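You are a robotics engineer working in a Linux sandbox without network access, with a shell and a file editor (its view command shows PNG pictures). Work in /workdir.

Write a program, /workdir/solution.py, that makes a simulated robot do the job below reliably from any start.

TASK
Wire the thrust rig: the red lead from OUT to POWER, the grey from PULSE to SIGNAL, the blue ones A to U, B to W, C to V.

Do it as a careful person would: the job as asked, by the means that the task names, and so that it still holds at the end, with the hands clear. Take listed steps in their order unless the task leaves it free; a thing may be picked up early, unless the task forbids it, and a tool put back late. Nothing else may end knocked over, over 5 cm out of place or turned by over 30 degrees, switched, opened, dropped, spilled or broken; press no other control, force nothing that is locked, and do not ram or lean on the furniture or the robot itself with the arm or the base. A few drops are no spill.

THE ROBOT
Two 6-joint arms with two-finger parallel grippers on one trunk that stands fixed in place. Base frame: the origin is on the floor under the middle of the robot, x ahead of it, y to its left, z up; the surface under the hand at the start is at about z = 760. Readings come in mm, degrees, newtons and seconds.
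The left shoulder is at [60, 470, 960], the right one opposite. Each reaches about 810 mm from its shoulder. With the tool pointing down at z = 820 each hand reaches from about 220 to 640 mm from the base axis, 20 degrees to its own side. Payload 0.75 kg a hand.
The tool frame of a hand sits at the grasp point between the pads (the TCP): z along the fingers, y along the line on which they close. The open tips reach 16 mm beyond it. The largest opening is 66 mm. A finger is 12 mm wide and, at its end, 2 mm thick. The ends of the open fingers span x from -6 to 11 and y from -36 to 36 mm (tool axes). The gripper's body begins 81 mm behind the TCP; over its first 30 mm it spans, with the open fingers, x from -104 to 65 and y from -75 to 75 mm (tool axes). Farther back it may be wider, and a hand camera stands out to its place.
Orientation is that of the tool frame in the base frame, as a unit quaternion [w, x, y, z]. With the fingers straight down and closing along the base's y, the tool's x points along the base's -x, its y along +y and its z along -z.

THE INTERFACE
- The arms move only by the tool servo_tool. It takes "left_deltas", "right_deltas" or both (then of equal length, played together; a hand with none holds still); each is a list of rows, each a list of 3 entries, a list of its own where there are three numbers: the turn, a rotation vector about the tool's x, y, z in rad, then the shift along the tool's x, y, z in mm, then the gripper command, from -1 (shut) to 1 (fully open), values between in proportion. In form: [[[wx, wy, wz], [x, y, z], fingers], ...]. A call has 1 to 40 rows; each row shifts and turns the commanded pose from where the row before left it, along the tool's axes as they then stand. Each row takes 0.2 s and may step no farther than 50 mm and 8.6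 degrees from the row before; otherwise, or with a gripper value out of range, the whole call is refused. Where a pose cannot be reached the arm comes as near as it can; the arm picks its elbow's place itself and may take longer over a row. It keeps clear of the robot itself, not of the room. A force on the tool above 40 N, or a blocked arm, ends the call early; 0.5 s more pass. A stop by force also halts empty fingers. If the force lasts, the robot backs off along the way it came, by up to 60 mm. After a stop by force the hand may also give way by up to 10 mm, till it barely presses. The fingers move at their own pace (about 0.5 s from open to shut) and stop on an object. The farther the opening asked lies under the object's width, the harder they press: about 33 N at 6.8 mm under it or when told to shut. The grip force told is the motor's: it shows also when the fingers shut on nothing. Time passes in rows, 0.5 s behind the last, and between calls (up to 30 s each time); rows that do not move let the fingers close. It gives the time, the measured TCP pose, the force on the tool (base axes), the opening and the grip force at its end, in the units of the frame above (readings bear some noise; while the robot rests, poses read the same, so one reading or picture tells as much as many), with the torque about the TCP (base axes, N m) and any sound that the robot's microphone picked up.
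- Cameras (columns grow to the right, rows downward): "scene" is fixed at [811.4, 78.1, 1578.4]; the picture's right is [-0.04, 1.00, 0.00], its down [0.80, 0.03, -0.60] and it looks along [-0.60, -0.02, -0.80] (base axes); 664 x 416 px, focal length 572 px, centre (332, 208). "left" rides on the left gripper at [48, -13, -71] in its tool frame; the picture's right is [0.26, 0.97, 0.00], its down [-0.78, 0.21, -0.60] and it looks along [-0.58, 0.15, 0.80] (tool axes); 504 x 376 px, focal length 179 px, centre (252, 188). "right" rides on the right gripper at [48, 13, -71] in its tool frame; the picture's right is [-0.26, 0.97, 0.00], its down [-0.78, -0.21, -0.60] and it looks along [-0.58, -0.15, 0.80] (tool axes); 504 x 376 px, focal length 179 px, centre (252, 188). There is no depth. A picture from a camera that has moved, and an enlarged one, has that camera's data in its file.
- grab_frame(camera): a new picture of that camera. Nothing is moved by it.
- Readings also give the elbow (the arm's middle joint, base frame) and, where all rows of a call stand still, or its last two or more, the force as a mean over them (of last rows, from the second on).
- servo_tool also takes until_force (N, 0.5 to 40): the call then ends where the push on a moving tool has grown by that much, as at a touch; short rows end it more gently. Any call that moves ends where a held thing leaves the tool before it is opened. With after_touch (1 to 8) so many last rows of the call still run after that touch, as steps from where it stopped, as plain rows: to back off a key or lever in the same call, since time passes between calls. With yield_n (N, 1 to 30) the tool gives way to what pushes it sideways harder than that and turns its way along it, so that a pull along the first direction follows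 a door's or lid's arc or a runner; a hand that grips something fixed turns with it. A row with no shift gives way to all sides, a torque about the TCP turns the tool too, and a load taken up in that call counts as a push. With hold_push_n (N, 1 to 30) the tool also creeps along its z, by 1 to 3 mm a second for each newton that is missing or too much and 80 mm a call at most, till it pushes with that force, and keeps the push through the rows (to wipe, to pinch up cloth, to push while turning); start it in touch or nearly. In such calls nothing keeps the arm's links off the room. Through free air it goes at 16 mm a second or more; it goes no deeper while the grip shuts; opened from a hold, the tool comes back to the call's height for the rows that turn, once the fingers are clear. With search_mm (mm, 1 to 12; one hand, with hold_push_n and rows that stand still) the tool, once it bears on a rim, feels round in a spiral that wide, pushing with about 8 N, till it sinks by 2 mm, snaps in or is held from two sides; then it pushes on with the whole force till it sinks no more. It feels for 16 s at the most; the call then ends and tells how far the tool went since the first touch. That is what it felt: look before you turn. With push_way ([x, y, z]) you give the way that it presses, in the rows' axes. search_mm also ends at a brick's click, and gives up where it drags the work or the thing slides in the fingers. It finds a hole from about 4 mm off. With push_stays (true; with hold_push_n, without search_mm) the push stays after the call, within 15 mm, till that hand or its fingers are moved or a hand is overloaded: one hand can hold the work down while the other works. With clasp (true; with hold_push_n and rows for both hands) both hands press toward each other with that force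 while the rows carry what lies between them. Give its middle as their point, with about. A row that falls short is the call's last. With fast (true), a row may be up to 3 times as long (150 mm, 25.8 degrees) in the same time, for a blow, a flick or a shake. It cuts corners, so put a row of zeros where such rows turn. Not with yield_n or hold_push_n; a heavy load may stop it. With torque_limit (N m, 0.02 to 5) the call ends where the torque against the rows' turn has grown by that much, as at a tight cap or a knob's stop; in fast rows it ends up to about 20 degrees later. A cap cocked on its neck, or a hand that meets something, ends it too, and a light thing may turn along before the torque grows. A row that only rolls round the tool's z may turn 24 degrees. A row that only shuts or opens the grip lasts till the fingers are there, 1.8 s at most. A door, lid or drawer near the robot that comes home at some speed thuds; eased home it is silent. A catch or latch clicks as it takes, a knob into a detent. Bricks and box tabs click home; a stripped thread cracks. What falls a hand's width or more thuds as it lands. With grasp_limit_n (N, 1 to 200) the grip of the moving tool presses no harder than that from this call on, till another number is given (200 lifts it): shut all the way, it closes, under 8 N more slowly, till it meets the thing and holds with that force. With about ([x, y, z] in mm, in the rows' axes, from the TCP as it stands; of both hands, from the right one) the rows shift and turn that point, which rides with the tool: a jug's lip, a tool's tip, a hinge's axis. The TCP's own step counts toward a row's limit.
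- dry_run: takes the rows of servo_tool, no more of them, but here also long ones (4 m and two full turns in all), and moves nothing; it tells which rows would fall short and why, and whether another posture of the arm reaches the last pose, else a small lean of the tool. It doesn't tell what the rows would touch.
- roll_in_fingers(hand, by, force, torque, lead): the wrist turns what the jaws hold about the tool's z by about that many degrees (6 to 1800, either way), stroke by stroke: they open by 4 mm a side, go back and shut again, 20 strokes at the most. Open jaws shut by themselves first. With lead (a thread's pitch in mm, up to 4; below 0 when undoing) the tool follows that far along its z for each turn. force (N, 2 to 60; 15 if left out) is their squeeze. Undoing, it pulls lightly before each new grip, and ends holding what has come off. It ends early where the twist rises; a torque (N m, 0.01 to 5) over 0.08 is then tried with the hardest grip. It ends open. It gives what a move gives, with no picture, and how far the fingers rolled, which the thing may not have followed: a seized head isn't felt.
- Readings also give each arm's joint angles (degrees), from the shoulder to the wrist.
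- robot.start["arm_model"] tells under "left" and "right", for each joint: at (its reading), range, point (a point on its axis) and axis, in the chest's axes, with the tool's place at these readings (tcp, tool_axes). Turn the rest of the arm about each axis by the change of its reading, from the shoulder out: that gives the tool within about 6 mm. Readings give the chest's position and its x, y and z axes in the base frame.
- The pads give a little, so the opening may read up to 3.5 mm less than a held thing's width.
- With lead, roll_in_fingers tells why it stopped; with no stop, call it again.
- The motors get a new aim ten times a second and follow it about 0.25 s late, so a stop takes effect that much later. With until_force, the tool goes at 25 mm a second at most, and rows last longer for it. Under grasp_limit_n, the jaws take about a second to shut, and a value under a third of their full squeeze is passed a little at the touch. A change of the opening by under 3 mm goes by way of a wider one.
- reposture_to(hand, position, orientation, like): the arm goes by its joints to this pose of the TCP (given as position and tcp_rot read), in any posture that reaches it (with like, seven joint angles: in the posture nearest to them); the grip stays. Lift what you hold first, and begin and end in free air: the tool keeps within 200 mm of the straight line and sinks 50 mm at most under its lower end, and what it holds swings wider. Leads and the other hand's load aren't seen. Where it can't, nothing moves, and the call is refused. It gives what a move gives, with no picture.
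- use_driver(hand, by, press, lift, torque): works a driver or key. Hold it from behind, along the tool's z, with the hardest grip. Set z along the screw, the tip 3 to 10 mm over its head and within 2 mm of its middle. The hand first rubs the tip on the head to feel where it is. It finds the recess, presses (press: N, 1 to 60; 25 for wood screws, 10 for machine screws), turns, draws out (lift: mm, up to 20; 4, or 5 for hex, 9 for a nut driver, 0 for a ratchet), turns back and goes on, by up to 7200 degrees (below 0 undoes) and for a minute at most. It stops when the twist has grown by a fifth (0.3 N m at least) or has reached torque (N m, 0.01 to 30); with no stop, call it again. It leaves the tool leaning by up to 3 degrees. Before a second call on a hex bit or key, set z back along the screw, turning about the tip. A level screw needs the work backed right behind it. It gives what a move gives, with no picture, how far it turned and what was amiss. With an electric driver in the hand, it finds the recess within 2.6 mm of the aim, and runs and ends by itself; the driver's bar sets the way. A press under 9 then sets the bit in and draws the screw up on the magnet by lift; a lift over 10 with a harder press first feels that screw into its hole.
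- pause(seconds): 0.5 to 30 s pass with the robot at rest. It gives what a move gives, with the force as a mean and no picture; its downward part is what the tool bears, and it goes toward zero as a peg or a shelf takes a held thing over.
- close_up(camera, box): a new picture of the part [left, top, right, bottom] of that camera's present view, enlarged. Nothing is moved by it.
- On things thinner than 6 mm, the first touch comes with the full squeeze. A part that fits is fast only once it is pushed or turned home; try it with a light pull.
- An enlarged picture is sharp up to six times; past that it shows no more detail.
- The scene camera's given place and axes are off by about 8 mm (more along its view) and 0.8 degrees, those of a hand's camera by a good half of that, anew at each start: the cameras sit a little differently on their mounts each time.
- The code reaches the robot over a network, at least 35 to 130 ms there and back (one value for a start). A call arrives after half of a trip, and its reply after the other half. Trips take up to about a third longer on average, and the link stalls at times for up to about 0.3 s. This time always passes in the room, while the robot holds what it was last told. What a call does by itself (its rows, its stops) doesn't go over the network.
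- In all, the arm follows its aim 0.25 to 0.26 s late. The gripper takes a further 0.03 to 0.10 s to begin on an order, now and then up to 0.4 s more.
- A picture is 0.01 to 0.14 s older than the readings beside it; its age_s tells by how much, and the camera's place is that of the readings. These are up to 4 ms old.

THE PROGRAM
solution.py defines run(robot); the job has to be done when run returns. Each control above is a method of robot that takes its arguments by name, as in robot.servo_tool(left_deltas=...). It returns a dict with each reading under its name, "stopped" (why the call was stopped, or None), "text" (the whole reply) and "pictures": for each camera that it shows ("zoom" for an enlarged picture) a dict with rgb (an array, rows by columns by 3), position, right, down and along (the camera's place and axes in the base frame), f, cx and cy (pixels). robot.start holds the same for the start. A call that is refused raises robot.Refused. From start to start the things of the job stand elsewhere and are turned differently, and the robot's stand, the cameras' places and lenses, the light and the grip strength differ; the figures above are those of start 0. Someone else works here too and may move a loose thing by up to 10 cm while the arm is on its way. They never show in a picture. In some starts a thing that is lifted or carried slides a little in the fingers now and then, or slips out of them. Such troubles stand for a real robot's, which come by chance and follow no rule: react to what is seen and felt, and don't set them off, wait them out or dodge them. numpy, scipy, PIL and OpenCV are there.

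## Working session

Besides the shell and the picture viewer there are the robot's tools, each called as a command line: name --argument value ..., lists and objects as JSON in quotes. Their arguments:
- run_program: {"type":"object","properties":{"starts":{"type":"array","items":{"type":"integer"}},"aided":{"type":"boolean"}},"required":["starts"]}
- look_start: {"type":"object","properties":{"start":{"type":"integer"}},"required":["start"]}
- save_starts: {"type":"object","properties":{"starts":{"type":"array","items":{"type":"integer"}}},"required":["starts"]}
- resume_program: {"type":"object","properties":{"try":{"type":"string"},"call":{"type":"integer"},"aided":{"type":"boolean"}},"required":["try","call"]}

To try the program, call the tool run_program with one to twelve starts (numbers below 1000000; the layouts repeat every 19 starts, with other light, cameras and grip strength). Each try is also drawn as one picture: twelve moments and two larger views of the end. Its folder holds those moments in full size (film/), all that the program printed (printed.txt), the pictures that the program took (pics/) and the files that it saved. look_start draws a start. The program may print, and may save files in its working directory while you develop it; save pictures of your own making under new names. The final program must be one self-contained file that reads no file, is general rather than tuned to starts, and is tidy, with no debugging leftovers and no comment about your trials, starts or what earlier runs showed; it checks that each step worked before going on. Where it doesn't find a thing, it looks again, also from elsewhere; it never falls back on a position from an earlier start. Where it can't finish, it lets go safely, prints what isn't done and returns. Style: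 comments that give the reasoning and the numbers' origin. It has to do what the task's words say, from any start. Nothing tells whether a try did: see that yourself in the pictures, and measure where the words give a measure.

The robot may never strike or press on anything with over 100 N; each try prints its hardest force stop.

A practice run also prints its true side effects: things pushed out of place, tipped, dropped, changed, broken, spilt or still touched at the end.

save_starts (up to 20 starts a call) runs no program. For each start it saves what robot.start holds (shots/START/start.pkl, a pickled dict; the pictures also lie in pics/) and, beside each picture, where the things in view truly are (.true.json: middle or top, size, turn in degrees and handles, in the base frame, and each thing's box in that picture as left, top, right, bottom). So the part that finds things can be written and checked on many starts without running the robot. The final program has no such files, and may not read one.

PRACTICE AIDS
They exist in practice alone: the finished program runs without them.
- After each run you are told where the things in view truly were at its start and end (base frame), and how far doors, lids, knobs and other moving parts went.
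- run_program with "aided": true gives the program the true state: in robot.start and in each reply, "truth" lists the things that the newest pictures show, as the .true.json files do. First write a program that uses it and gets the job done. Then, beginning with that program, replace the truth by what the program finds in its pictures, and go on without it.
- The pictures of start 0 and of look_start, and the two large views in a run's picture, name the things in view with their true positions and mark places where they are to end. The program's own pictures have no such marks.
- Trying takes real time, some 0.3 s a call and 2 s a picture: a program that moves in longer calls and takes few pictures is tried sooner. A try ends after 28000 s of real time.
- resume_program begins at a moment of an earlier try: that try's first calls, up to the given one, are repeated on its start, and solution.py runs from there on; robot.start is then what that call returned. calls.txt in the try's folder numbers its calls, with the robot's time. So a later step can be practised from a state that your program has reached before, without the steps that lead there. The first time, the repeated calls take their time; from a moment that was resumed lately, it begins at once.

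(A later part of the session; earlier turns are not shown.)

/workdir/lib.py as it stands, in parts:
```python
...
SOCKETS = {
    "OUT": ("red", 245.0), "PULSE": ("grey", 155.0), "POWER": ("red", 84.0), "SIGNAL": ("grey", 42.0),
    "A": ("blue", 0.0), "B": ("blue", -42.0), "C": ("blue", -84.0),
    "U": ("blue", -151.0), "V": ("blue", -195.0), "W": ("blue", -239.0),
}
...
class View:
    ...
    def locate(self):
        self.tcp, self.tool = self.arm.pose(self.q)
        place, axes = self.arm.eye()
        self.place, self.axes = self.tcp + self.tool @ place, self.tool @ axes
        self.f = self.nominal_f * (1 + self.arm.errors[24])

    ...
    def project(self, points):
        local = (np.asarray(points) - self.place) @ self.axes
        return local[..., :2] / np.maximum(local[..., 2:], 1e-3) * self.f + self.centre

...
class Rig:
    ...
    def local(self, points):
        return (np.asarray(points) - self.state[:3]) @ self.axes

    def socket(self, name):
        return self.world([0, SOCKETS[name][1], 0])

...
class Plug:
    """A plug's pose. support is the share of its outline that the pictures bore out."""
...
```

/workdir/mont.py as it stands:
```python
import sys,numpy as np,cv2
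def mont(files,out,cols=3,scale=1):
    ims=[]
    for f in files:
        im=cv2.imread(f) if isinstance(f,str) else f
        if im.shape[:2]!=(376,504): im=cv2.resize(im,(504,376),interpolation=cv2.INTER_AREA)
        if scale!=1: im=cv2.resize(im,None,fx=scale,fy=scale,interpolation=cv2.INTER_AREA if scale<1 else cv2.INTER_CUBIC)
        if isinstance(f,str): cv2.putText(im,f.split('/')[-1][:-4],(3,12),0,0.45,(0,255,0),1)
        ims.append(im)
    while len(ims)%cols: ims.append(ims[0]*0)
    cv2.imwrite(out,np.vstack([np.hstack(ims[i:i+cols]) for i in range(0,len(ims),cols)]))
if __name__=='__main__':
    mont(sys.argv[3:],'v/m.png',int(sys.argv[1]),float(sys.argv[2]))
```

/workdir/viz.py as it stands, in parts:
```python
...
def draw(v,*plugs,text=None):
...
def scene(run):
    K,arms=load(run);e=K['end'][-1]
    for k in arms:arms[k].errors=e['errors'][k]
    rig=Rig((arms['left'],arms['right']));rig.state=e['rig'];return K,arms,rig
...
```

```bash
cd /workdir && cat > vv.py <<'E'
"""vv.py run call: seated plugs' outlines drawn in every survey view (cropped)"""
import sys
from viz import *
K,arms,rig=scene('runs/'+sys.argv[1]);s=[s for s in K['survey'] if s['call']<=int(sys.argv[2])][-1];ims=[]
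for v in s['views']:
    v.locate();im=draw(v,*[Plug('blue',rig.socket(n),rig.axes) for n in s['filled']])
    for n in SOCKETS:cv2.circle(im,tuple(v.project(rig.socket(n)).round().astype(int)),2,(0,0,255),-1)
    im=np.ascontiguousarray(im[::-1,::-1]);cv2.putText(im,'%s %s'%(v.arm.side,rig.local(v.place).round()),(4,20),0,.7,(0,255,0),2);ims.append(im)
cv2.imwrite('v/m.png',np.vstack([np.hstack(ims[k:k+2]) for k in range(0,len(ims),2)]))
E
python3 vv.py 023_start69 882
```

```text
(no output)
```

View /workdir/v/m.png

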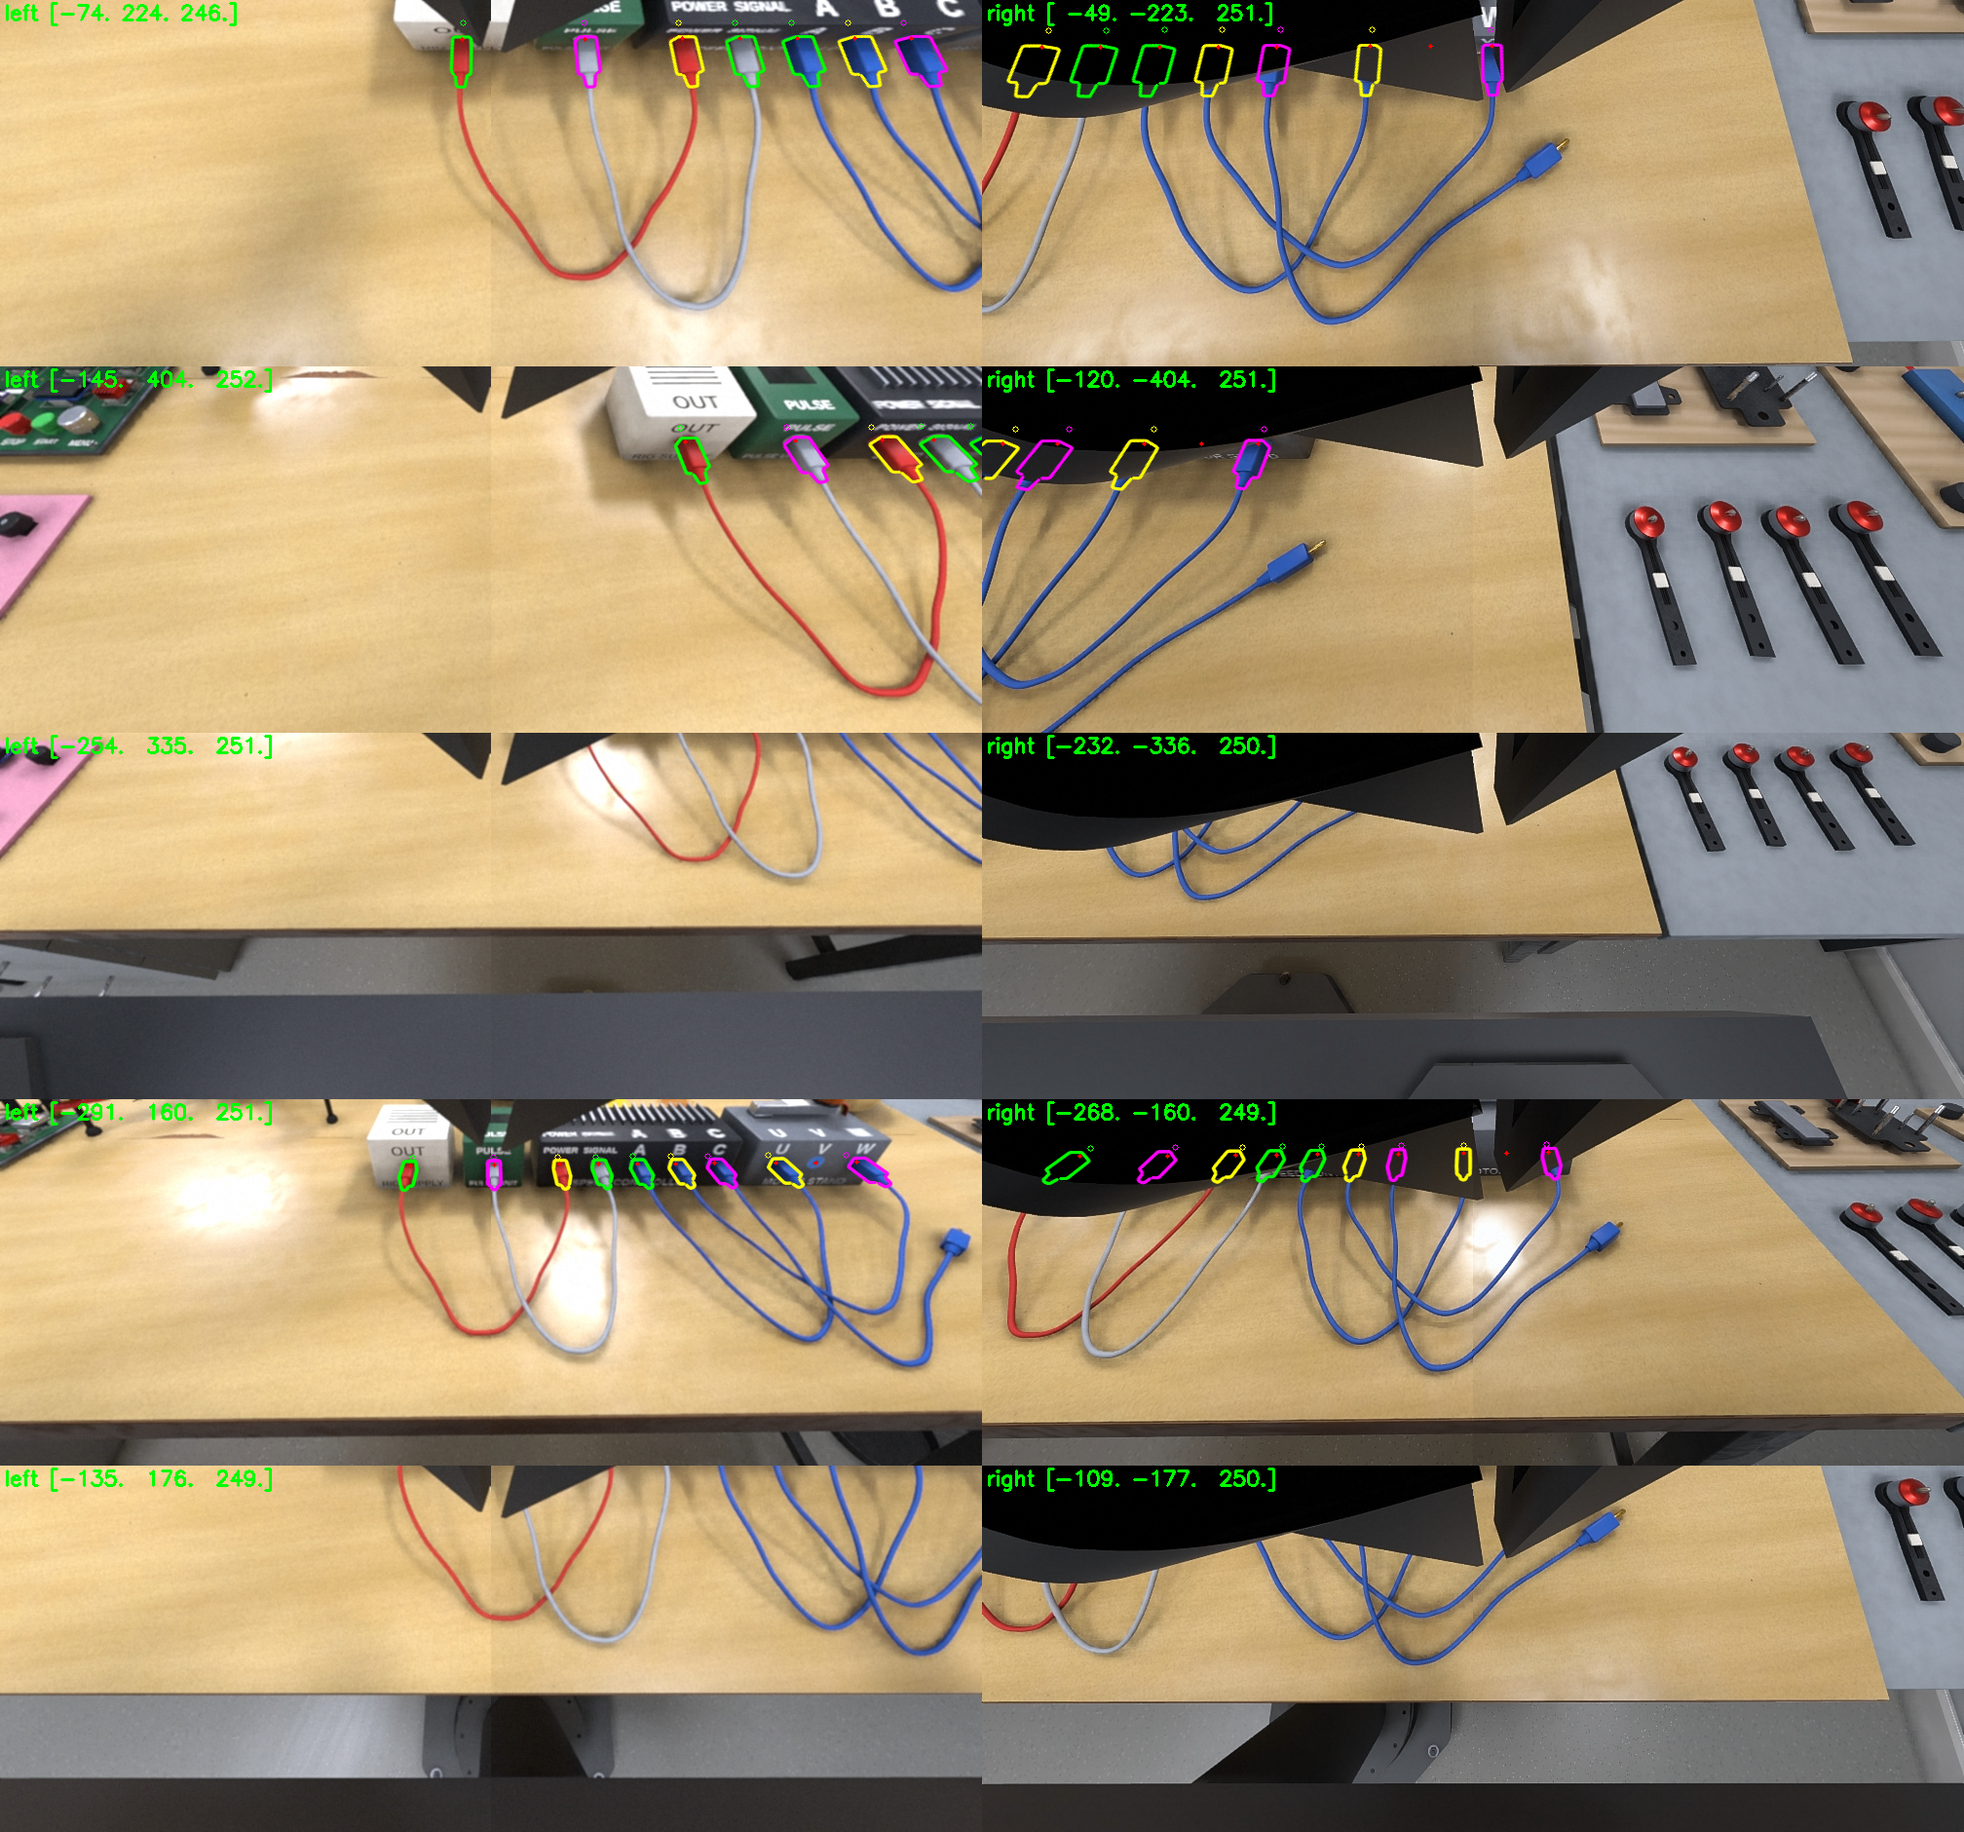

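```bash
cd /workdir; cat src/30_rig.py src/50_room.py
```

```text
# ---------------------------------------------------------------------------------------------------
# The rig, and the calibration of the arms on its rings
# ---------------------------------------------------------------------------------------------------

def ring_shade(rgb, colour):
    """A grey picture in which rings of this colour stand out bright from their box."""
    r, g, b = np.moveaxis(rgb.astype(np.float32), -1, 0)
    return {"red": r - (g + b) / 2, "blue": b - r, "grey": np.minimum(r, b)}[colour]


def ring_match(shade, pixels_per_mm):
    """How well a ring with its hole and a margin of box fits at each pixel (correlation)."""
    half = int(11 * pixels_per_mm)
    radius = np.hypot(*np.mgrid[-half:half + 1, -half:half + 1]) / pixels_per_mm
    ring = ndimage.gaussian_filter(((radius > HOLE_RADIUS) & (radius < RING_RADIUS)).astype(np.float32), 0.8)
    return np.pad(cv2.matchTemplate(shade, ring, cv2.TM_CCOEFF_NORMED), half)


def peaks(score, least, spacing, most):
    """Rows and columns of the highest local maxima."""
    found = np.argwhere((score > least) & (score == ndimage.maximum_filter(score, spacing)))
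    return found[np.argsort(-score[tuple(found.T)])[:most]]


def spot_rings(view):
    """Find the row of sockets with no idea where it is: {name: pixel}. The picture is laid on an upright
    plane ahead, where rings come out round; a ring's name follows from the row's colours and spacing."""
    z, y = np.meshgrid(np.arange(880.0, 700, -1), np.arange(480.0, -480, -1), indexing="ij")
    plane = np.stack([np.full_like(y, 470.0), y, z], -1)
    flat, shown = view.sample(plane), view.inside(view.project(plane), 4)
    spots = {}
    for colour in ("red", "grey", "blue"):
        shade = ring_shade(flat, colour)
        match = np.max([ring_match(shade, scale) for scale in (0.7, 0.85, 1.0, 1.2, 1.45)], 0)
        contrast = ndimage.gaussian_filter(shade, 4) - ndimage.minimum_filter(ndimage.gaussian_filter(shade, 2), 27)
        spots[colour] = peaks(match * shown * (contrast > 10), 0.5, 15, 30).astype(float)
    best = {}
    for a, b in itertools.permutations(spots["blue"], 2):
        if not (25 < b[1] - a[1] < 70 and abs(b[0] - a[0]) < 15):
            continue
        row = {"A": a, "B": b}
        for name in ("C", "SIGNAL", "POWER", "U", "V", "W", "PULSE", "OUT"):
            colour, along = SOCKETS[name]
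            near = sorted(row, key=lambda known: abs(SOCKETS[known][1] - along))[:3]
            slope, guess = np.polyfit([SOCKETS[n][1] - along for n in near], [row[n] for n in near], 1)
            gaps = np.linalg.norm(spots[colour] - guess, axis=1)
            if len(gaps) and gaps.min() < 0.16 * np.linalg.norm(slope) * abs(SOCKETS[near[0]][1] - along):
                row[name] = spots[colour][gaps.argmin()]
        if len(row) > len(best):
            best = row
    return {name: view.project(plane[int(r), int(c)]) for name, (r, c) in best.items()} if len(best) >= 6 else {}


def finger_corners(view):
    """{side: pixel} of the fingertips' corners, which stand out dark against the table."""
    value = cv2.GaussianBlur(view.rgb.max(2), (0, 0), 1.0)
    grid = np.stack(np.meshgrid(*map(np.arange, value.shape[::-1])), -1)
    corners = {}
    for side in (-1, 1):
        corner, within, beyond = view.project(
            view.fingertip(side) + np.array([[0, 0, 0], [-4, 4 * side, -8], [3, -2 * side, 0]]) @ view.tool.T)
        size = np.linalg.norm(beyond - corner)
        near = np.linalg.norm(grid - corner, axis=2) < 2 * size
        if not view.inside(within) or not near.any():
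            continue
        level = (float(value[int(within[1]), int(within[0])]) + np.percentile(value[near], 70)) / 2
        finger = grid[ndimage.binary_opening(near & (value < level))]
        if 0.05 < len(finger) / near.sum() < 0.45:
            out = finger @ unit(beyond - corner)
            found = finger[out > out.max() - 0.8].mean(0)
            if np.linalg.norm(found - corner) < size:
                corners[side] = found
    return corners


class Rig:
    """The rig's place, fitted together with the arms' errors to every ring that has been sighted."""

    # Socket A and the row's turn: anywhere ahead on the table, facing the robot.
    GUESS = np.array([470.0, 0.0, TABLE_Z + SOCKET_HEIGHT, 0.0])
    SPREAD = np.array([150.0, 150.0, 1.0, 0.5])

    def __init__(self, arms):
        self.arms = arms
        self.state = self.GUESS.copy()
        self.sightings = []

    @property
    def yaw(self):
        return self.state[3]

    @property
    def axes(self):
        """Columns: into the sockets, leftwards along the row, up."""
        return turn(UP * self.yaw)

    @property
    def table(self):
        return self.state[2] - SOCKET_HEIGHT

    def world(self, local):
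        return np.asarray(local, float) @ self.axes.T + self.state[:3]

    def local(self, points):
        return (np.asarray(points) - self.state[:3]) @ self.axes

    def socket(self, name):
        return self.world([0, SOCKETS[name][1], 0])

    def measure_ring(self, view, name, reach):
        """The middle of a ring in the front's plane, sought within reach mm of where it should be."""
        middle, face = self.socket(name), self.axes[:, 1:].T
        if not view.inside(view.project(middle), 5) or unit(middle - view.place) @ self.axes[:, 0] < 0.25:
            return None
        steps = np.arange(-reach - 11, reach + 11.1, 0.5)
        grid = middle + np.stack(np.meshgrid(steps, steps), -1) @ face
        match = ring_match(ring_shade(view.sample(grid), SOCKETS[name][0]), 2.0)
        if match.max() < 0.55:
            return None
        middle = grid[np.unravel_index(match.argmax(), match.shape)]
        angles = np.arange(60) * 6 * DEG
        spokes = np.column_stack([np.cos(angles), np.sin(angles)])
        radii = RING_RADIUS + np.linspace(-2.2, 2.2, 23)
        for _ in range(2):
            points = middle + (spokes @ face)[:, None] * radii[:, None]
            seen = view.sample(points)
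            inner, outer = seen[:, :3].mean(1), seen[:, -3:].mean(1)
            ring, box = np.median(inner, 0), np.median(outer, 0)
            contrast = np.linalg.norm(ring - box) + 1e-6
            # Spokes that do not run from the ring's colour into the box's are covered by something.
            clear = ((np.linalg.norm(inner - ring, axis=1) < 0.3 * contrast)
                     & (np.linalg.norm(outer - box, axis=1) < 0.3 * contrast)
                     & view.inside(view.project(points[:, -1])))
            share = np.clip(((seen - box) @ (ring - box) / contrast ** 2 - 0.25) * 2, 0, 1)
            edge = radii[0] + (share.sum(1) - 0.5) * (radii[1] - radii[0])
            design = np.column_stack([spokes, np.ones(len(spokes))])
            for limit in (0.8, 0.4, 0.3):
                if clear.sum() < 36 or contrast < 15:
                    return None
                circle = np.linalg.lstsq(design[clear], edge[clear], rcond=None)[0]
                clear &= np.abs(design @ circle - edge) < limit + 0.02 * reach
            middle = middle + circle[:2] @ face
        RADII.append(circle[2])  # DBG
        return middle if abs(circle[2] - RING_RADIUS) < 0.7 + 0.03 * reach else None

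    def sight(self, view, reach=4.0, names=SOCKETS):
        """Add the rings that a view shows to the fit; returns how many there were."""
        found = {name: self.measure_ring(view, name, reach) for name in names}
        pixels = {name: view.project(middle) for name, middle in found.items() if middle is not None}
        if pixels:
            self.sightings.append((view, pixels, 0.15))
            self.fit()
        return len(pixels)

    def fit(self, rounds=2):
        """Gauss-Newton on the rig's place and both arms' errors, each scaled by its spread."""
        count = len(ARM_SPREAD)
        spread = np.r_[self.SPREAD, ARM_SPREAD, ARM_SPREAD]
        for _ in range(rounds):
            now = np.r_[self.state - self.GUESS, self.arms[0].errors, self.arms[1].errors] / spread
            normal, pull, self.misses = np.eye(len(now)), -now, []
            for view, pixels, noise in self.sightings:
                rig_part, arm_part, miss = self.linearise(view, pixels)
                jac = np.zeros((len(miss), len(now)))
                first = 4 + count * self.arms.index(view.arm)
                jac[:, :4], jac[:, first:first + count] = rig_part, arm_part
                jac *= spread
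                # Besides each ring's own noise, the whole view is off by what the model leaves out.
                wobble = arm_part[:, 18:24] * ([0.1] * 3 + [0.03 * DEG] * 3)
                weight = np.linalg.inv(noise ** 2 * np.eye(len(miss)) + wobble @ wobble.T)
                weight /= np.sqrt(1 + miss @ weight @ miss / (4 * len(miss)))
                normal += jac.T @ weight @ jac
                pull = pull + jac.T @ weight @ miss
                self.misses.append(np.sqrt(np.mean(miss ** 2)) / view.f)
            step = np.linalg.solve(normal, pull) * spread
            self.state += step[:4]
            self.arms[0].errors += step[4:4 + count]
            self.arms[1].errors += step[4 + count:]
        self.cov = np.linalg.inv(normal) * np.outer(spread, spread)  # DBG
        for view, _, _ in self.sightings:
            view.locate()

    def linearise(self, view, pixels):
        """How a view's rings move with the rig's and the arm's unknowns, and their present misses."""
        view.locate()
        arm = view.arm
        rings = np.array([self.socket(name) if name in SOCKETS else view.fingertip(name) for name in pixels])
        local = (rings - view.place) @ view.axes
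        lens = np.zeros((len(rings), 2, 3))
        lens[:, 0, 0] = lens[:, 1, 1] = 1
        lens[:, :, 2] = -local[:, :2] / local[:, 2:]
        lens = lens * (view.f / local[:, 2, None, None]) @ view.axes.T
        _, _, points, directions = arm.chain(arm.true_joints(view.q))
        joints = -lens @ cross(directions, rings[:, None] - points).transpose(0, 2, 1)
        swivel = -lens @ cross(view.tool.T, (rings - view.place)[:, None]).transpose(0, 2, 1)
        shown = view.project(rings)
        arm_part = np.concatenate([joints * term for term in arm.error_terms(view.q)]
                                  + [-lens @ view.tool, swivel, (shown - view.centre)[..., None]], 2)
        rig_part = np.concatenate([lens, lens @ cross(UP, rings - self.state[:3])[..., None]], 2)
        rides_along = [name not in SOCKETS for name in pixels]
        rig_part[rides_along], arm_part[rides_along, :, :18] = 0, 0
        miss = (np.array(list(pixels.values())) - shown).ravel()
        return rig_part.reshape(len(miss), -1), arm_part.reshape(len(miss), -1), miss
# ---------------------------------------------------------------------------------------------------
# The hand's shape and what it must not touch
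# ---------------------------------------------------------------------------------------------------

# One hand measured in the other's pictures (tool frame). A finger is a wedge; each row is a section:
# z, its least and greatest x, its thickness. Behind the fingers: their rail, the camera, the housing.
FINGER = np.array([[-72, -20, 20, 28], [-50, -28, 29, 28], [-32, -22, 20, 25], [-12, -14, 16, 16], [16, -2.6, 9.4, 2]])
HAND_BLOCKS = np.array([[[-38, -75, -100], [30, 75, -73]], [[40, -26, -94], [66, 26, -68]],
                        [[-115, -24, -140], [-40, 24, -95]]])
PAD = np.array([3.0, 0.0, 16.0])  # the middle of the fingers' ends

# The boxes as lowest and highest corners in the rig's frame; then the controller's fins, the load cell,
# the motor, and the back of the table with whatever stands there.
BOXES = np.array([[[0, 205, -40], [68, 285, 30]], [[0, 123, -40], [68, 187, 30]],
                  [[0, -106, -40], [68, 107, 30]], [[0, -264, -40], [68, -125, 30]]], float)
FITTINGS = np.array([[[18, -100, 0], [68, 100, 40]], [[24, -250, 0], [68, -140, 58]],
                     [[20, -252, 0], [68, -205, 92]], [[72, -600, -40], [400, 700, 85]]], float)
PLATFORM = np.array([[[-400, -700, 600], [168, 700, 835]]], float)  # the robot's own, in the base frame
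TABLE_FRONT, TABLE_RIGHT = -198.0, -470.0  # its edges in the rig's frame


def finger_section(z):
    """Least x, greatest x and thickness of a finger at these z."""
    return (np.interp(z, FINGER[:, 0], FINGER[:, k]) for k in (1, 2, 3))


def finger_points(opening, side):
    z = np.r_[np.arange(16, -20, -4), np.linspace(-20, -72, 8)]
    front, back, thick = finger_section(z)
    return np.array([np.column_stack([x, side * (opening / 2 + part * thick), z])
                     for x in np.linspace(front, back, 6) for part in (0, 0.5, 1)]).reshape(-1, 3)


@functools.lru_cache(None)
def hand_points(opening):
    """Points all over the hand, closer together than a plug is thick where they could meet one."""
    blocks = [np.stack(np.meshgrid(*(np.linspace(a, b, int((b - a) / 20) + 2) for a, b in zip(*block))), -1)
              for block in HAND_BLOCKS]
    return np.vstack([finger_points(opening, -1), finger_points(opening, 1)] + [b.reshape(-1, 3) for b in blocks])


def box_distance(points, boxes):
    """From each point to the nearest box; negative inside."""
    beyond = np.maximum(boxes[:, 0] - points[..., None, :], points[..., None, :] - boxes[:, 1])
    return (np.linalg.norm(np.maximum(beyond, 0), axis=-1) + np.minimum(beyond.max(-1), 0)).min(-1)


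def behind_fingers(view, margin):
    """A mask of the pixels that the fingers cover, margin mm wider all round at their tips."""
    mask = np.zeros(view.rgb.shape[:2], np.uint8)
    for side in (-1, 1):
        pixels = view.project(finger_points(view.width, side) @ view.tool.T + view.tcp)
        hull = cv2.convexHull(np.clip(pixels, -9999, 9999).astype(np.int32))
        cv2.fillConvexPoly(mask, hull, 1)
        cv2.polylines(mask, [hull], True, 1, 1 + int(2 * margin * view.f / 100))
    return mask > 0


class Room:
    """The hard things round the work, the plugs that are in included."""

    def __init__(self, rig):
        self.rig = rig
        self.filled = set()

    def seated_boxes(self):
        plug = np.array([[-BODY_LENGTH - BOOT_LENGTH - 3, -7.5, -7.5], [0, 7.5, 7.5]])
        return np.array([plug + [0, SOCKETS[name][1], 0] for name in self.filled]).reshape(-1, 2, 3)

    def distance(self, points):
        boxes = np.vstack([BOXES, FITTINGS, self.seated_boxes()])
        return np.minimum(box_distance(self.rig.local(points), boxes), box_distance(points, PLATFORM))

    def clearance(self, tcp, tool, opening):
        """The hand's distance from them; behind the fingers, also from what may lie on the table."""
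        local = hand_points(round(opening))
        points = local @ tool.T + tcp
        return min(self.distance(points).min(), points[local[:, 2] < -60, 2].min() - self.rig.table - 18)
```

```bash
cd /workdir && cat src/70_plan.py src/75_order.py; cat ed.py
```

```text
# ---------------------------------------------------------------------------------------------------
# Choosing grasps
# ---------------------------------------------------------------------------------------------------

HOVER = 52.0  # over a grasp: clears the plugs that are in (42 mm), yet what slips falls only a little


class Grasp:
    """A way to hold a plug or a cable. frame: x along the thing, z the side that the hand comes from."""

    def __init__(self, pad, frame, pitch, opening, cost):
        self.pad, self.frame, self.pitch, self.opening, self.cost = pad, frame, pitch, opening, cost

    def pose(self, above=0.0):
        tool = self.frame @ hand_axes(0, self.pitch)
        return self.pad + above * self.frame[:, 2] - tool @ PAD, tool

    def joints(self, arm):
        """The arm's angles at the grasp, or None if it cannot get both there and above it."""
        q = arm.solve(*self.pose())
        high = None if q is None else arm.solve(*self.pose(HOVER))
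        fine = high is not None and np.abs(high - q).max() < 40 * DEG
        return q if fine and min(q[2], high[2]) > 38 * DEG and abs(q[5]) < 166 * DEG else None

    def moved(self, origin, to, yaw):
        """The same hold on the thing, once its point origin has gone elsewhere and it has turned."""
        spin = turn(UP * yaw)
        return Grasp(to + spin @ (self.pad - origin), spin @ self.frame, self.pitch, self.opening, self.cost)


def along_frame(direction, roll):
    heading, climb = np.arctan2(direction[1], direction[0]), np.arcsin(unit(direction)[2])
    return turn(UP * heading) @ turn([0, -climb, 0]) @ turn([roll, 0, 0])


def turning(plug):
    """Positive if this plug belongs in the left one of its lead's sockets, so that the cable ends up in a
    plain U; the other way round it would have to cross itself."""
    mate = plug.mate
    if np.linalg.norm(plug.cable[-1] - mate.tail) > 1:
        return cross(mate.middle - plug.middle, plug.axes[:, 0] + mate.axes[:, 0])[2]
    steps = np.diff(np.vstack([plug.middle, plug.cable, mate.middle]), axis=0)
    return wrap(np.diff(np.arctan2(steps[:, 1], steps[:, 0]))).sum() + plug.heading - mate.heading


def unwound(plug):
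    """A plug's heading, counted so that turning it back to 0 leads it away from its cable, not into a loop."""
    outwards = np.sign((plug.middle - plug.cable.mean(0))[1]) * np.pi / 4
    return outwards + wrap(plug.heading - outwards)


def turns_by(arm, q_from, q_to, yaw):
    """Whether the hand turns by about that much between two postures, and not the other way round."""
    return abs(arm.sign * (q_to - q_from) @ [-1, 0, 0, 0, 0, 1] - yaw) < np.pi


class Planner:
    """Weighs grasps against what a survey shows. Costs are in rough units: 1 is a small blemish, 5 is about
    as bad as having to move the thing first."""

    def __init__(self, room, survey, tried):
        self.room, self.rig, self.survey, self.tried = room, room.rig, survey, tried
        self.known = {}

    def clutter(self, but=None):
        """Points of all cables, and of all plugs but one."""
        shell = np.array(list(itertools.product(np.linspace(-23, -2, 5), (-4.5, 4.5), (-4.5, 4.5))))
        points = np.vstack([self.survey.points] + [
            np.vstack([shell @ plug.axes.T + plug.place, np.linspace(plug.tail, plug.tip, 13)])
            for plug in self.survey.plugs if plug is not but])
        points[points[:, 2] < self.rig.table + 4.5, 2] = self.rig.table + CABLE_RADIUS
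        return points

    def weigh(self, grasps, clutter, floor):
        """Drop the grasps that would hit something hard, and add to the others what they would touch."""
        kept = []
        for grasp in grasps:
            tcp, tool = grasp.pose()
            if (hand_points(grasp.opening) @ tool[2]).min() + tcp[2] < self.rig.table + floor:
                continue
            clearance = self.room.clearance(tcp, tool, grasp.opening)
            if clearance < 2:
                continue
            local = (clutter - tcp) @ tool
            x, y, z = local.T
            front, back, thick = finger_section(z)
            # How deep a point lies in the fingers' outline, seen along the line on which they close.
            depth = ramp(np.minimum(np.minimum(x - front, back - x), PAD[2] - z - 0.5), -3.5, 0)
            beside = np.abs(y) - grasp.opening / 2
            pinched = depth * ramp(beside, 3, 1) * (z > -60)
            pressed = depth * ramp(beside - thick, 3.5, 1) * (z > -72)
            brushed = box_distance(local, HAND_BLOCKS) < 4
            grasp.cost += (1.5 * ramp(clearance, 8, 2) + 0.8 * pinched.sum() + 0.6 * pressed.sum() + 0.1 * brushed.sum()
                           + sum(2.5 * (np.linalg.norm(grasp.pad - pad) < 4) + (np.linalg.norm(grasp.pad - pad) < 15)
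                                 for pad in self.tried))
            kept.append(grasp)
        return sorted(kept, key=lambda grasp: grasp.cost)

    def on_plug(self, plug, backwards=False):
        """Grasps across a plug's body. The fingers lean towards the pin, which keeps them off the box when
        the plug goes in; shallow grasps pass over cables that lie beside it."""
        if (plug, backwards) not in self.known:
            direction = plug.axes[:, 0] * (-1 if backwards else 1)
            face = along_frame(direction, 0).T @ plug.axes[:, 2]
            lies = wrap(4 * np.arctan2(-face[1], face[2])) / 4
            grasps = []
            for pitch, roll, behind, opening, depth in itertools.product(
                    (20, 14, 29), (0, 12, -12, 24, -24), (13, 18, 9), (26, 20), (2.0, -0.7, -2.5)):
                frame = along_frame(direction, lies + roll * DEG)
                cost = (0.012 * (pitch - 20) ** 2 + 0.003 * roll ** 2 + 0.15 * abs(behind - 13) + 0.08 * (26 - opening)
                        + 0.11 * (2 - depth) ** 2 + 0.5 * backwards)
                grasps.append(Grasp(plug.at(-behind) - depth * frame[:, 2], frame, pitch * DEG, opening, cost))
            self.known[plug, backwards] = self.weigh(grasps, self.clutter(plug), 1.0)
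        return self.known[plug, backwards]

    def on_cable(self, plug, along):
        """Grasps on a plug's cable, this far from its boot, with the fingertips down on the table."""
        near, place, far = resample(plug.cable, along + np.array([-8, 0, 8]))
        clutter = self.clutter()
        own = cKDTree(resample(plug.cable, along + np.arange(-24, 25, 2)) * [1, 1, 0.3])
        pad = np.r_[place[:2], max(place[2] - 8, self.rig.table - 0.5)]
        grasps = [Grasp(pad, along_frame(way * (near - far) * [1, 1, 0], roll * DEG), pitch * DEG, opening,
                        0.15 * abs(roll) + 0.06 * abs(pitch) + 0.1 * (18 - opening))
                  for way in (1, -1) for roll in (0, 10, -10) for pitch in (0, 14, -14, 26) for opening in (18, 12)]
        for grasp in grasps:  # a leaning hand meets the table with a corner
            tcp, tool = grasp.pose()
            grasp.pad = pad + UP * max(0, self.rig.table - 0.5 - tcp[2] - (hand_points(grasp.opening) @ tool[2]).min())
        # A cable right under or over this one would be pinched with it, and the grip's width would not tell.
        others = np.vstack([other.cable for other in self.survey.plugs if other not in ends(plug)] + [UP])
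        stacked = others[own.query(others * [1, 1, 0.3])[0] < 3]
        return self.weigh(grasps, np.vstack([clutter[own.query(clutter * [1, 1, 0.3])[0] > 2], stacked]), -1.0)

    def seat(self, arm, name, pitch):
        """How an arm best gets a plug into a socket: (cost, roll, angles). The pins are round, so the hand may
        roll about them towards its own shoulder. That keeps the elbow bent: in an arm that is nearly straight,
        the joints' friction reads as a force along the pin and sets off the robot's stop."""
        if (arm, name, pitch) not in self.known:
            best = np.inf, None, None
            for roll in -arm.sign * np.arange(0, 36, 7) * DEG:
                grasp = Grasp(self.rig.world([-10, SOCKETS[name][1], 0]), along_frame(self.rig.axes[:, 0], roll), pitch, 20, 0)
                q = arm.solve(*grasp.pose())
                if q is not None and q[2] > 48 * DEG and self.room.clearance(*grasp.pose(), 20) > 0:
                    cost = 2 * abs(roll) + 4 * ramp(q[2] / DEG, 75, 55)
                    if cost < best[0]:
                        best = cost, roll, q
            self.known[arm, name, pitch] = best
        return self.known[arm, name, pitch]

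    def direct(self, plug, name):
        """The best way to take a plug and put it in without a change of grip: (cost, arm, grasp, roll)."""
        best = np.inf, None, None, None
        unavoidable = min(5, *(self.seat(arm, name, 20 * DEG)[0] for arm in self.rig.arms))
        for arm in self.rig.arms:
            for grasp in self.on_plug(plug)[:80]:
                seat_cost, roll, q_seat = self.seat(arm, name, grasp.pitch)
                cost = grasp.cost + seat_cost - unavoidable
                q = grasp.joints(arm) if cost < best[0] else None
                if q is not None and turns_by(arm, q, q_seat, -unwound(plug)):
                    best = cost, arm, grasp, roll
        return best

    def in_the_way(self, middles, name):
        """From 0 to 1, how badly plugs lying here would be covered by a socket's plug and its cable."""
        local = self.rig.local(middles)
        return ramp(np.abs(local[..., 1] - SOCKETS[name][1]), 42, 30) * ramp(local[..., 0], -115, -85)

    def spots(self, plug, avoid, target):
        """Where a plug might be laid, best first: (cost, middle, heading). Free table, not in front of the
        sockets to avoid, near the socket that it is meant for, and within its cable's reach."""
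        rig, clutter = self.rig, self.clutter(plug)
        own = cKDTree(plug.cable[path_lengths(plug.cable) < 110]).query(clutter)[0] < 7
        tree = cKDTree(np.vstack([clutter[~own, :2], [[0, 0]]]))
        x, y, heading = (grid.ravel() for grid in np.meshgrid(
            np.arange(-160, -60, 10), np.arange(-340, 400, 10), np.arange(-90, 91, 30) * DEG))
        middles = rig.world(np.column_stack([x, y, np.full(len(x), BODY_HALF - SOCKET_HEIGHT)]))
        ways = np.column_stack([np.cos(heading), np.sin(heading)])
        gaps = np.min([tree.query(middles[:, :2] + along * ways)[0] for along in (-18, -6, 6, 18)], 0)
        moves = np.linalg.norm(middles - plug.middle, axis=1)
        costs = (4 * ramp(gaps, 24, 6) + moves / 70 + 5 * ramp(moves, 30, 15) + 0.5 * np.abs(heading)
                 + 0.6 * np.abs(heading - unwound(plug)) + 3 * ramp(middles[:, 0], 300, 270)
                 + ramp(x, -135, -160) + np.abs(y - SOCKETS[target][1]) / 90)
        for name in avoid:
            costs += 6 * self.in_the_way(middles, name) + 2 * ramp(np.abs(y - SOCKETS[name][1]), 30, 15)
        if plug.mate is not None:
            costs += 20 * ramp(np.linalg.norm(middles - plug.mate.tail, axis=1), 190, 260)
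        return [(costs[k], middles[k], heading[k]) for k in np.argsort(costs)[:60]]

    def shift(self, plug, avoid, target):
        """The best way to lay a plug where it can be taken for its socket: (cost, arm, grasp, same grasp there)."""
        best = np.inf, None, None, None
        takes = []
        for arm, backwards in itertools.product(self.rig.arms, (False, True)):
            found = ((arm, grasp, grasp.joints(arm)) for grasp in self.on_plug(plug, backwards)[:50])
            takes += itertools.islice((take for take in found if take[2] is not None), 2)
        for spot_cost, middle, heading in self.spots(plug, avoid, target) if takes else ():
            later = Grasp(middle, turn(UP * heading), 22 * DEG, 26, 0)
            if not any(self.seat(arm, target, later.pitch)[0] < np.inf and later.joints(arm) is not None for arm in self.rig.arms):
                spot_cost += 4
            for arm, grasp, q in takes:
                cost = grasp.cost + 0.4 * spot_cost
                if cost < best[0]:
                    there = grasp.moved(plug.middle, middle + UP, heading - plug.heading)
                    there.frame = along_frame(there.frame[:, 0] * [1, 1, 0], 0)
                    q_there = there.joints(arm)
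                    if (q_there is not None and turns_by(arm, q, q_there, heading - unwound(plug))
                            and self.room.clearance(*there.pose(), there.opening) > 6):
                        best = cost, arm, grasp, there
        return best

    def drag(self, plug, avoid, target):
        """The best way to pull a plug that cannot be grasped into the open by its cable; as shift."""
        best = np.inf, None, None, None
        spots = self.spots(plug, avoid, target)[:30]
        # A wired loop that the hand slid through would be pulled out of its socket.
        loops = cKDTree(np.vstack([other.cable for other in self.survey.plugs if other.socket and other is not plug.mate] + [UP]))
        seen = path_lengths(plug.cable)[-1]
        length = seen if plug.traced else CABLE_LENGTH
        for along in np.arange(10, min(seen - 8, 160), 15):
            for arm, grasp in itertools.product(self.rig.arms, self.on_cable(plug, along)[:4]):
                grip_cost = grasp.cost + 1.5 + along / 50
                q = grasp.joints(arm) if grip_cost < best[0] else None
                for spot_cost, middle, _ in spots if q is not None else ():
                    # The plug trails the hand, so the hand has to go past the spot by the cable between.
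                    end = middle + unit(middle - plug.middle) * 0.8 * np.linalg.norm(grasp.pad - plug.middle)
                    local = np.clip(self.rig.local(end), [TABLE_FRONT + 20, -380, -99], [-60, 450, 99])
                    end, wanted = self.rig.world(np.r_[local[:2], 4 - SOCKET_HEIGHT]), end
                    snagged = ramp(loops.query(np.linspace(grasp.pad, end, 20)[3:] + 25 * UP)[0].min(), 22, 14)
                    cost = grip_cost + 0.4 * spot_cost + np.linalg.norm(end - wanted) / 30 + 8 * snagged
                    taut = (plug.mate is not None and plug.mate.socket
                            and np.linalg.norm(end - plug.mate.tail) > 0.8 * (length - along))
                    there = grasp.moved(grasp.pad, end, 0.0)
                    if cost < best[0] and not taut and self.clear_between(arm, grasp, there):
                        best = cost, arm, grasp, there
        return best

    def clear_between(self, arm, grasp, there):
        """Whether the shut hand can slide straight from one place to the other."""
        q, q_there = grasp.joints(arm), there.joints(arm)
        return q_there is not None and turns_by(arm, q, q_there, 0) and all(
            self.room.clearance(tcp, grasp.pose()[1], 4) > 4 for tcp in np.linspace(grasp.pose()[0], there.pose()[0], 9)[1:])
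# ---------------------------------------------------------------------------------------------------
# Keeping the leads apart
# ---------------------------------------------------------------------------------------------------

# A wired lead's loop covers the table in front of its sockets, and a loose lead under it would tangle with
# it. So each lead waits beside the loops that come before it, in a lane from which it goes in untwisted:
# the middle between its plugs (rig frame) and whether their pins point left (1) or right (-1).
LANES = dict(zip(LEADS, ((-75, 190, 1), (-122, 330, -1), (-115, -45, 1), (-138, -272, 1), (-138, -314, 1))))
SIDING = (-53, -296, 1)  # the last two lanes overlap, so the last lead waits behind them till it is due

# A lead keeps the shape of a hairpin, 40 mm wide and 165 mm from its bend to the plugs' middles, 190 mm to
# the pins' tips. Held at the bend it is towed like a trailer. Where it would have to go plugs first, it is
# lifted instead, along an arc round the tips so that they hardly slide: (mm back from the plugs' middles,
# mm over the table). At the top it hangs clear of the plugs that are in.
HAIRPIN = 165.0
ARC = ((0, 250), (25, 195), (75, 155), (130, 100), (160, 45), (167, 3))
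TOW_HEIGHT = 17.0  # over a lying plug
NEAREST = 255.0  # x at which a hand on the table still clears the robot's shoulder


def ends(plug):
    return [plug] if plug.mate is None else [plug, plug.mate]


def footprint(plug):
    """Points all along a plug's lead, as seen from above."""
    return np.vstack([plug.cable] + [np.linspace(end.tail, end.tip, 9) for end in ends(plug)])[:, :2]


def gap(points, others):
    return cKDTree(points).query(others)[0].min()


class Dispatcher:
    """Decides which loose lead goes to which sockets, which end first, and which has to be laid aside."""

    def __init__(self, planner, leads, laid):
        self.planner, self.rig, self.laid = planner, planner.rig, laid
        plugs = planner.survey.plugs
        self.waiting = [lead for lead in leads if not planner.room.filled & set(lead)]
        self.lanes = {**LANES, LEADS[-1]: SIDING} if LEADS[-2] in self.waiting else LANES
        self.loose = [plug for k, plug in enumerate(plugs)
                      if plug.mate not in plugs[:k] and not any(end.socket for end in ends(plug))]
        self.first_end = functools.lru_cache(None)(self.first_end)
        self.roles = {}
        for colour in COLOURS:
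            leads = [lead for lead in self.waiting if SOCKETS[lead[0]][0] == colour]
            found = [plug for plug in self.loose if plug.colour == colour]
            found += [None] * (len(leads) - len(found))
            cast = min(itertools.permutations(found, len(leads)), key=lambda cast: sum(map(self.effort, cast, leads)))
            self.roles.update({lead: plug for lead, plug in zip(leads, cast) if plug is not None})

    def in_lane(self, lead, back, across=0.0, up=0.0):
        x, y, way = self.lanes[lead]
        return self.rig.world([x + across, y - way * back, up - SOCKET_HEIGHT])

    def off_lane(self, plug, lead):
        """How far a lead is from a lane; sideways counts double, as towing mends that only slowly."""
        return np.linalg.norm((footprint(plug).mean(0) - self.in_lane(lead, 75)[:2]) * [2, 1])

    def effort(self, plug, lead):
        return 0 if plug is None else self.off_lane(plug, lead) ** 2

    def strain(self, plug, name, lead):
        """The cost of putting this end in first, while its mate stays where it lies."""
        mate, side = plug.mate, -1 if name == lead[0] else 1
        # Pulling a plug forwards turns the hairpin round: the mate swings outwards by up to 50 mm, which must
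        # bring it neither over the table's edge nor against the boxes.
        forwards = (self.rig.socket(name) - plug.middle)[1] * plug.axes[1, 0]
        lies, y, _ = self.rig.local(mate.middle)
        in_front = ramp((plug.middle - mate.middle)[0], -10, 10)
        x = lies + (1 - 2 * in_front) * 50 * ramp(forwards, 30, 120)
        thrown = (in_front * (0.3 * ramp(x, -80, -150) + 1.7 * ramp(x, -160, -195))
                  + 1.5 * ramp(x, -25, 0) * ramp(y, -345, -305))
        # The mate must not have to cross the first half of the cable, which would twist the two together: it
        # has to lie towards its own socket already, or be free to pass in front of the first one's bulge.
        crosses = ramp(side * (y - SOCKETS[name][1]), 60, 20)
        if side * mate.axes[1, 0] > 0.3:
            crosses = min(crosses, ramp(max(x, lies), -125, -100))
        # The cable has to span the distance and bend out of the boot, with a radius of 25 mm.
        chord = mate.middle - self.rig.world([-BODY_LENGTH - BOOT_LENGTH, SOCKETS[name][1], 0])
        bend = np.arccos(unit(chord) @ -self.rig.axes[:, 0])
        dragged = ramp(np.linalg.norm(chord) + 25 * (bend - np.sin(bend)) - CABLE_LENGTH, 20, 90)
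        # Going far backwards, the plug would push its cable into a curl.
        curled = ramp(forwards, -110, -200)
        return 5 * (thrown + crosses + dragged + curled + ((turning(plug) > 0) != (name == lead[0])))

    def first_end(self, plug, lead):
        """The best way to begin a lead: (cost for both ends, plug, socket)."""
        if plug.mate is None:
            return 20, plug, lead[0]
        best, options = (np.inf, None, None), itertools.product(ends(plug), lead)
        for strain, end, name in sorted(((self.strain(*option, lead), *option) for option in options), key=lambda o: o[0]):
            if strain < best[0]:
                # An end that cannot be taken as it lies can be moved first, which bounds its cost.
                first, second = self.planner.direct(end, name), self.planner.direct(end.mate, lead[name == lead[0]])
                cost = strain + min(first[0], 6) + 0.7 * min(second[0], 8)
                if cost < best[0]:
                    best = cost, end, name
        return best

    def covered(self, plug, lead):
        """Whether the loop of an earlier lead that is still to be wired would come to lie on this one."""
        middles, cable = self.rig.local([end.middle for end in ends(plug)]), self.rig.local(plug.cable)
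        for left, right in self.waiting[:self.waiting.index(lead)]:
            centre, half = (SOCKETS[left][1] + SOCKETS[right][1]) / 2, (SOCKETS[left][1] - SOCKETS[right][1]) / 2
            if np.abs(middles[:, 1] - centre).min() < half + 28 or np.abs(cable[:, 1] - centre).min() < half:
                return True
        return False

    def swept(self, plug, lead):
        """Whether an earlier lead would hook this one's plugs when its bend swings from its lane to the front."""
        for x, y, way in (self.lanes[earlier] for earlier in self.waiting[:self.waiting.index(lead)]):
            for ahead, aside, _ in self.rig.local([end.tip for end in ends(plug)]) - [x, y, 0]:
                if ahead < 20 and way * aside < 0 and np.hypot(ahead, aside) < HAIRPIN + 20:
                    return True
        return False

    def ready(self, plug, lead):
        """Whether a loose lead can stay as it lies. One that will not lie better is given up on."""
        laid = self.laid[self.lanes[lead]]
        if self.covered(plug, lead):
            return laid >= 3
        if self.swept(plug, lead):
            return laid >= 1
        return lead != self.waiting[0] or laid >= 2 or self.first_end(plug, lead)[0] < 3.5 + 4 * laid

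    def touched(self, plug):
        return [other for other in self.loose if other is not plug and gap(footprint(plug), footprint(other)) < 7]

    def blocking(self, lead):
        """The other leads that lie in this one's lane."""
        lane = np.array([self.in_lane(lead, back, across)[:2] for back in range(-25, 170, 10) for across in (-30, 0, 30)])
        return [other for other, plug in self.roles.items() if other != lead and gap(lane, footprint(plug)) < 16]

    def next_to_move(self):
        """The lead that is best moved to its lane now, as (lead, arm, grasp, angles on the way), or None."""
        due = [lead for lead, plug in self.roles.items() if not self.ready(plug, lead)]
        due += [other for other in self.roles if other not in due and not self.laid[self.lanes[other]]
                and any(other in self.blocking(lead) for lead in due)]
        best, choice = 22.0, None
        crowds = [(3 + self.lanes[lead][2]) * len(set(self.blocking(lead)) & set(due)) + len(self.touched(self.roles[lead])) / 2
                  for lead in due]
        for crowd, lead in sorted(zip(crowds, due)):
            if crowd < best:
                cost, *way = self.move(self.roles[lead], lead)
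                if crowd + cost < best and (cost < 8 or lead != self.waiting[0]):
                    best, choice = crowd + cost, (lead, *way)
        log(0, "DUE", " ".join("%s(%d,%d)" % (l[0], *self.rig.local(self.roles[l].middle)[:2]) for l in due), best) if due else None  # DBG
        return choice

    def tow_line(self, plugs, bend, lead):
        """Where to tow a lead's bend so that its plugs come to their lane, and the way it then points."""
        x, y, way = self.lanes[lead]
        now = self.rig.local(plugs)
        travel = max(way * (now[1] - y), 35)
        end_y = max(now[1] - way * (travel + HAIRPIN), TABLE_RIGHT + 12)
        end_x = np.clip(x + HAIRPIN * np.clip((x - now[0]) / travel, -0.35, 0.35), TABLE_FRONT + 25, -45 if end_y > -330 else -10)
        end = self.rig.world([end_x, end_y, -SOCKET_HEIGHT])
        # A trailer swings in behind its hitch along a tractrix.
        course, trailer = (np.arctan2(line[1], line[0]) for line in (bend - end, plugs - bend))
        return end, course + 2 * np.arctan(np.tan((trailer - course) / 2) * np.exp(-np.linalg.norm(bend - end) / HAIRPIN))

    def move(self, plug, lead):
        """The best way to take a lead at its bend and bring it to its lane: (cost, arm, grasp, angles)."""
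        best, rig, way = (np.inf, None, None, None), self.rig, self.lanes[lead][2]
        plugs = np.mean([end.middle for end in ends(plug)], 0)
        plug = max(ends(plug), key=lambda end: len(end.cable))
        length = path_lengths(plug.cable)[-1]
        half = length / 2 if plug.traced else CABLE_LENGTH / 2
        before, bend, after = resample(plug.cable, half + np.array([-50, 0, 50]))
        inwards = before + after - 2 * bend if length > half + 35 else plugs - bend
        heading = np.arctan2(inwards[1], inwards[0])
        towed = way * (plugs - bend)[1] > 20 and way * (rig.local(plugs)[1] - self.lanes[lead][1]) > -40
        end, final = self.tow_line(plugs, bend, lead) if towed else (None, rig.yaw + way * np.pi / 2)
        swing = wrap(final - heading)

        def stations(grasp):
            level, beside = along_frame(grasp.frame[:, 0], 0) @ hand_axes(0, grasp.pitch), (grasp.pad - bend) * [1, 1, 0]
            spin = turn(UP * swing)
            if towed:
                raised, goal = grasp.pad + TOW_HEIGHT * grasp.frame[:, 2], end + spin @ beside
                goal[0] = max(goal[0], NEAREST)
                # Sideways sooner than along, which also gets the hand away from the boxes.
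                return [(raised, grasp.pose()[1])] + [
                    (raised + (goal + UP * TOW_HEIGHT - raised) * [part ** 0.5, part, part], turn(UP * swing * part) @ level)
                    for part in (0.2, 0.45, 0.7, 1)] + [(goal + UP * 3, spin @ level)]
            rise = [(np.r_[(plugs + (grasp.pad - plugs) * back / HAIRPIN)[:2], rig.table + up], level)
                    for back, up in ARC[3::-1] if rig.table + up > grasp.pad[2] + HOVER]
            return [(grasp.pad + HOVER * grasp.frame[:, 2], grasp.pose()[1])] + rise + [
                (self.in_lane(lead, back, 0, up) + spin @ beside * back / HAIRPIN, spin @ level) for back, up in ARC]

        for offset in (0, 10, -10, 22, -22, 36, -36, 55, -55, 80, -80):
            lopsided = abs(offset) / (18 if towed else 8)
            if lopsided > best[0] or not 10 < half + offset <= length - 8:
                continue
            for grasp, arm in itertools.product(self.planner.on_cable(plug, half + offset)[:6], rig.arms):
                cost = grasp.cost + lopsided
                path = [grasp.joints(arm) if cost < best[0] else None]
                for pad, tool in stations(grasp):
                    if path[-1] is not None:
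                        q, stretch = self.reach_out(arm, pad, tool)
                        path.append(q)
                        cost += stretch
                if path[-1] is not None:
                    twist = np.sort(np.abs(np.diff(np.array(path)[:, 5])))
                    if twist[-1 if towed else -2] < np.pi / 2 and cost + 0.15 * twist[-1] < best[0]:
                        best = cost + 0.15 * twist[-1], arm, grasp, path[1:]
        return best

    def reach_out(self, arm, pad, tool):
        """Angles that bring the fingertips to a point, and at what cost. High up, where the arm's reach is
        less, the hand may lean outwards and stop short."""
        out = unit((pad - arm.points[1]) * [1, 1, 0])
        for lean, short in ((0, 0), (12, 0), (24, 0), (30, 30), (30, 70), (30, 120), (30, 170)):
            axes = turn(cross(out, UP) * lean * DEG) @ tool
            tcp = pad - short * out - axes @ PAD
            q = arm.solve(tcp, axes) if 3 * lean + short <= pad[2] - self.rig.table + 20 else None
            if q is not None and self.planner.room.clearance(tcp, axes, 4) > 2:
                return q, lean / 200 + short / 200
        return None, 0
def sub(f,a,b):
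    f='/workdir/src/'+f;s=open(f).read();assert s.count(a)==1,(f,a,s.count(a));open(f,'w').write(s.replace(a,b))
def between(f,a,b,new):
    "replace from the start of a up to the start of b (None: the end)"
    f='/workdir/src/'+f;s=open(f).read();assert s.count(a)==1,(f,a,s.count(a));i=s.index(a);j=len(s) if b is None else s.index(b,i+1);open(f,'w').write(s[:i]+new+s[j:])
```

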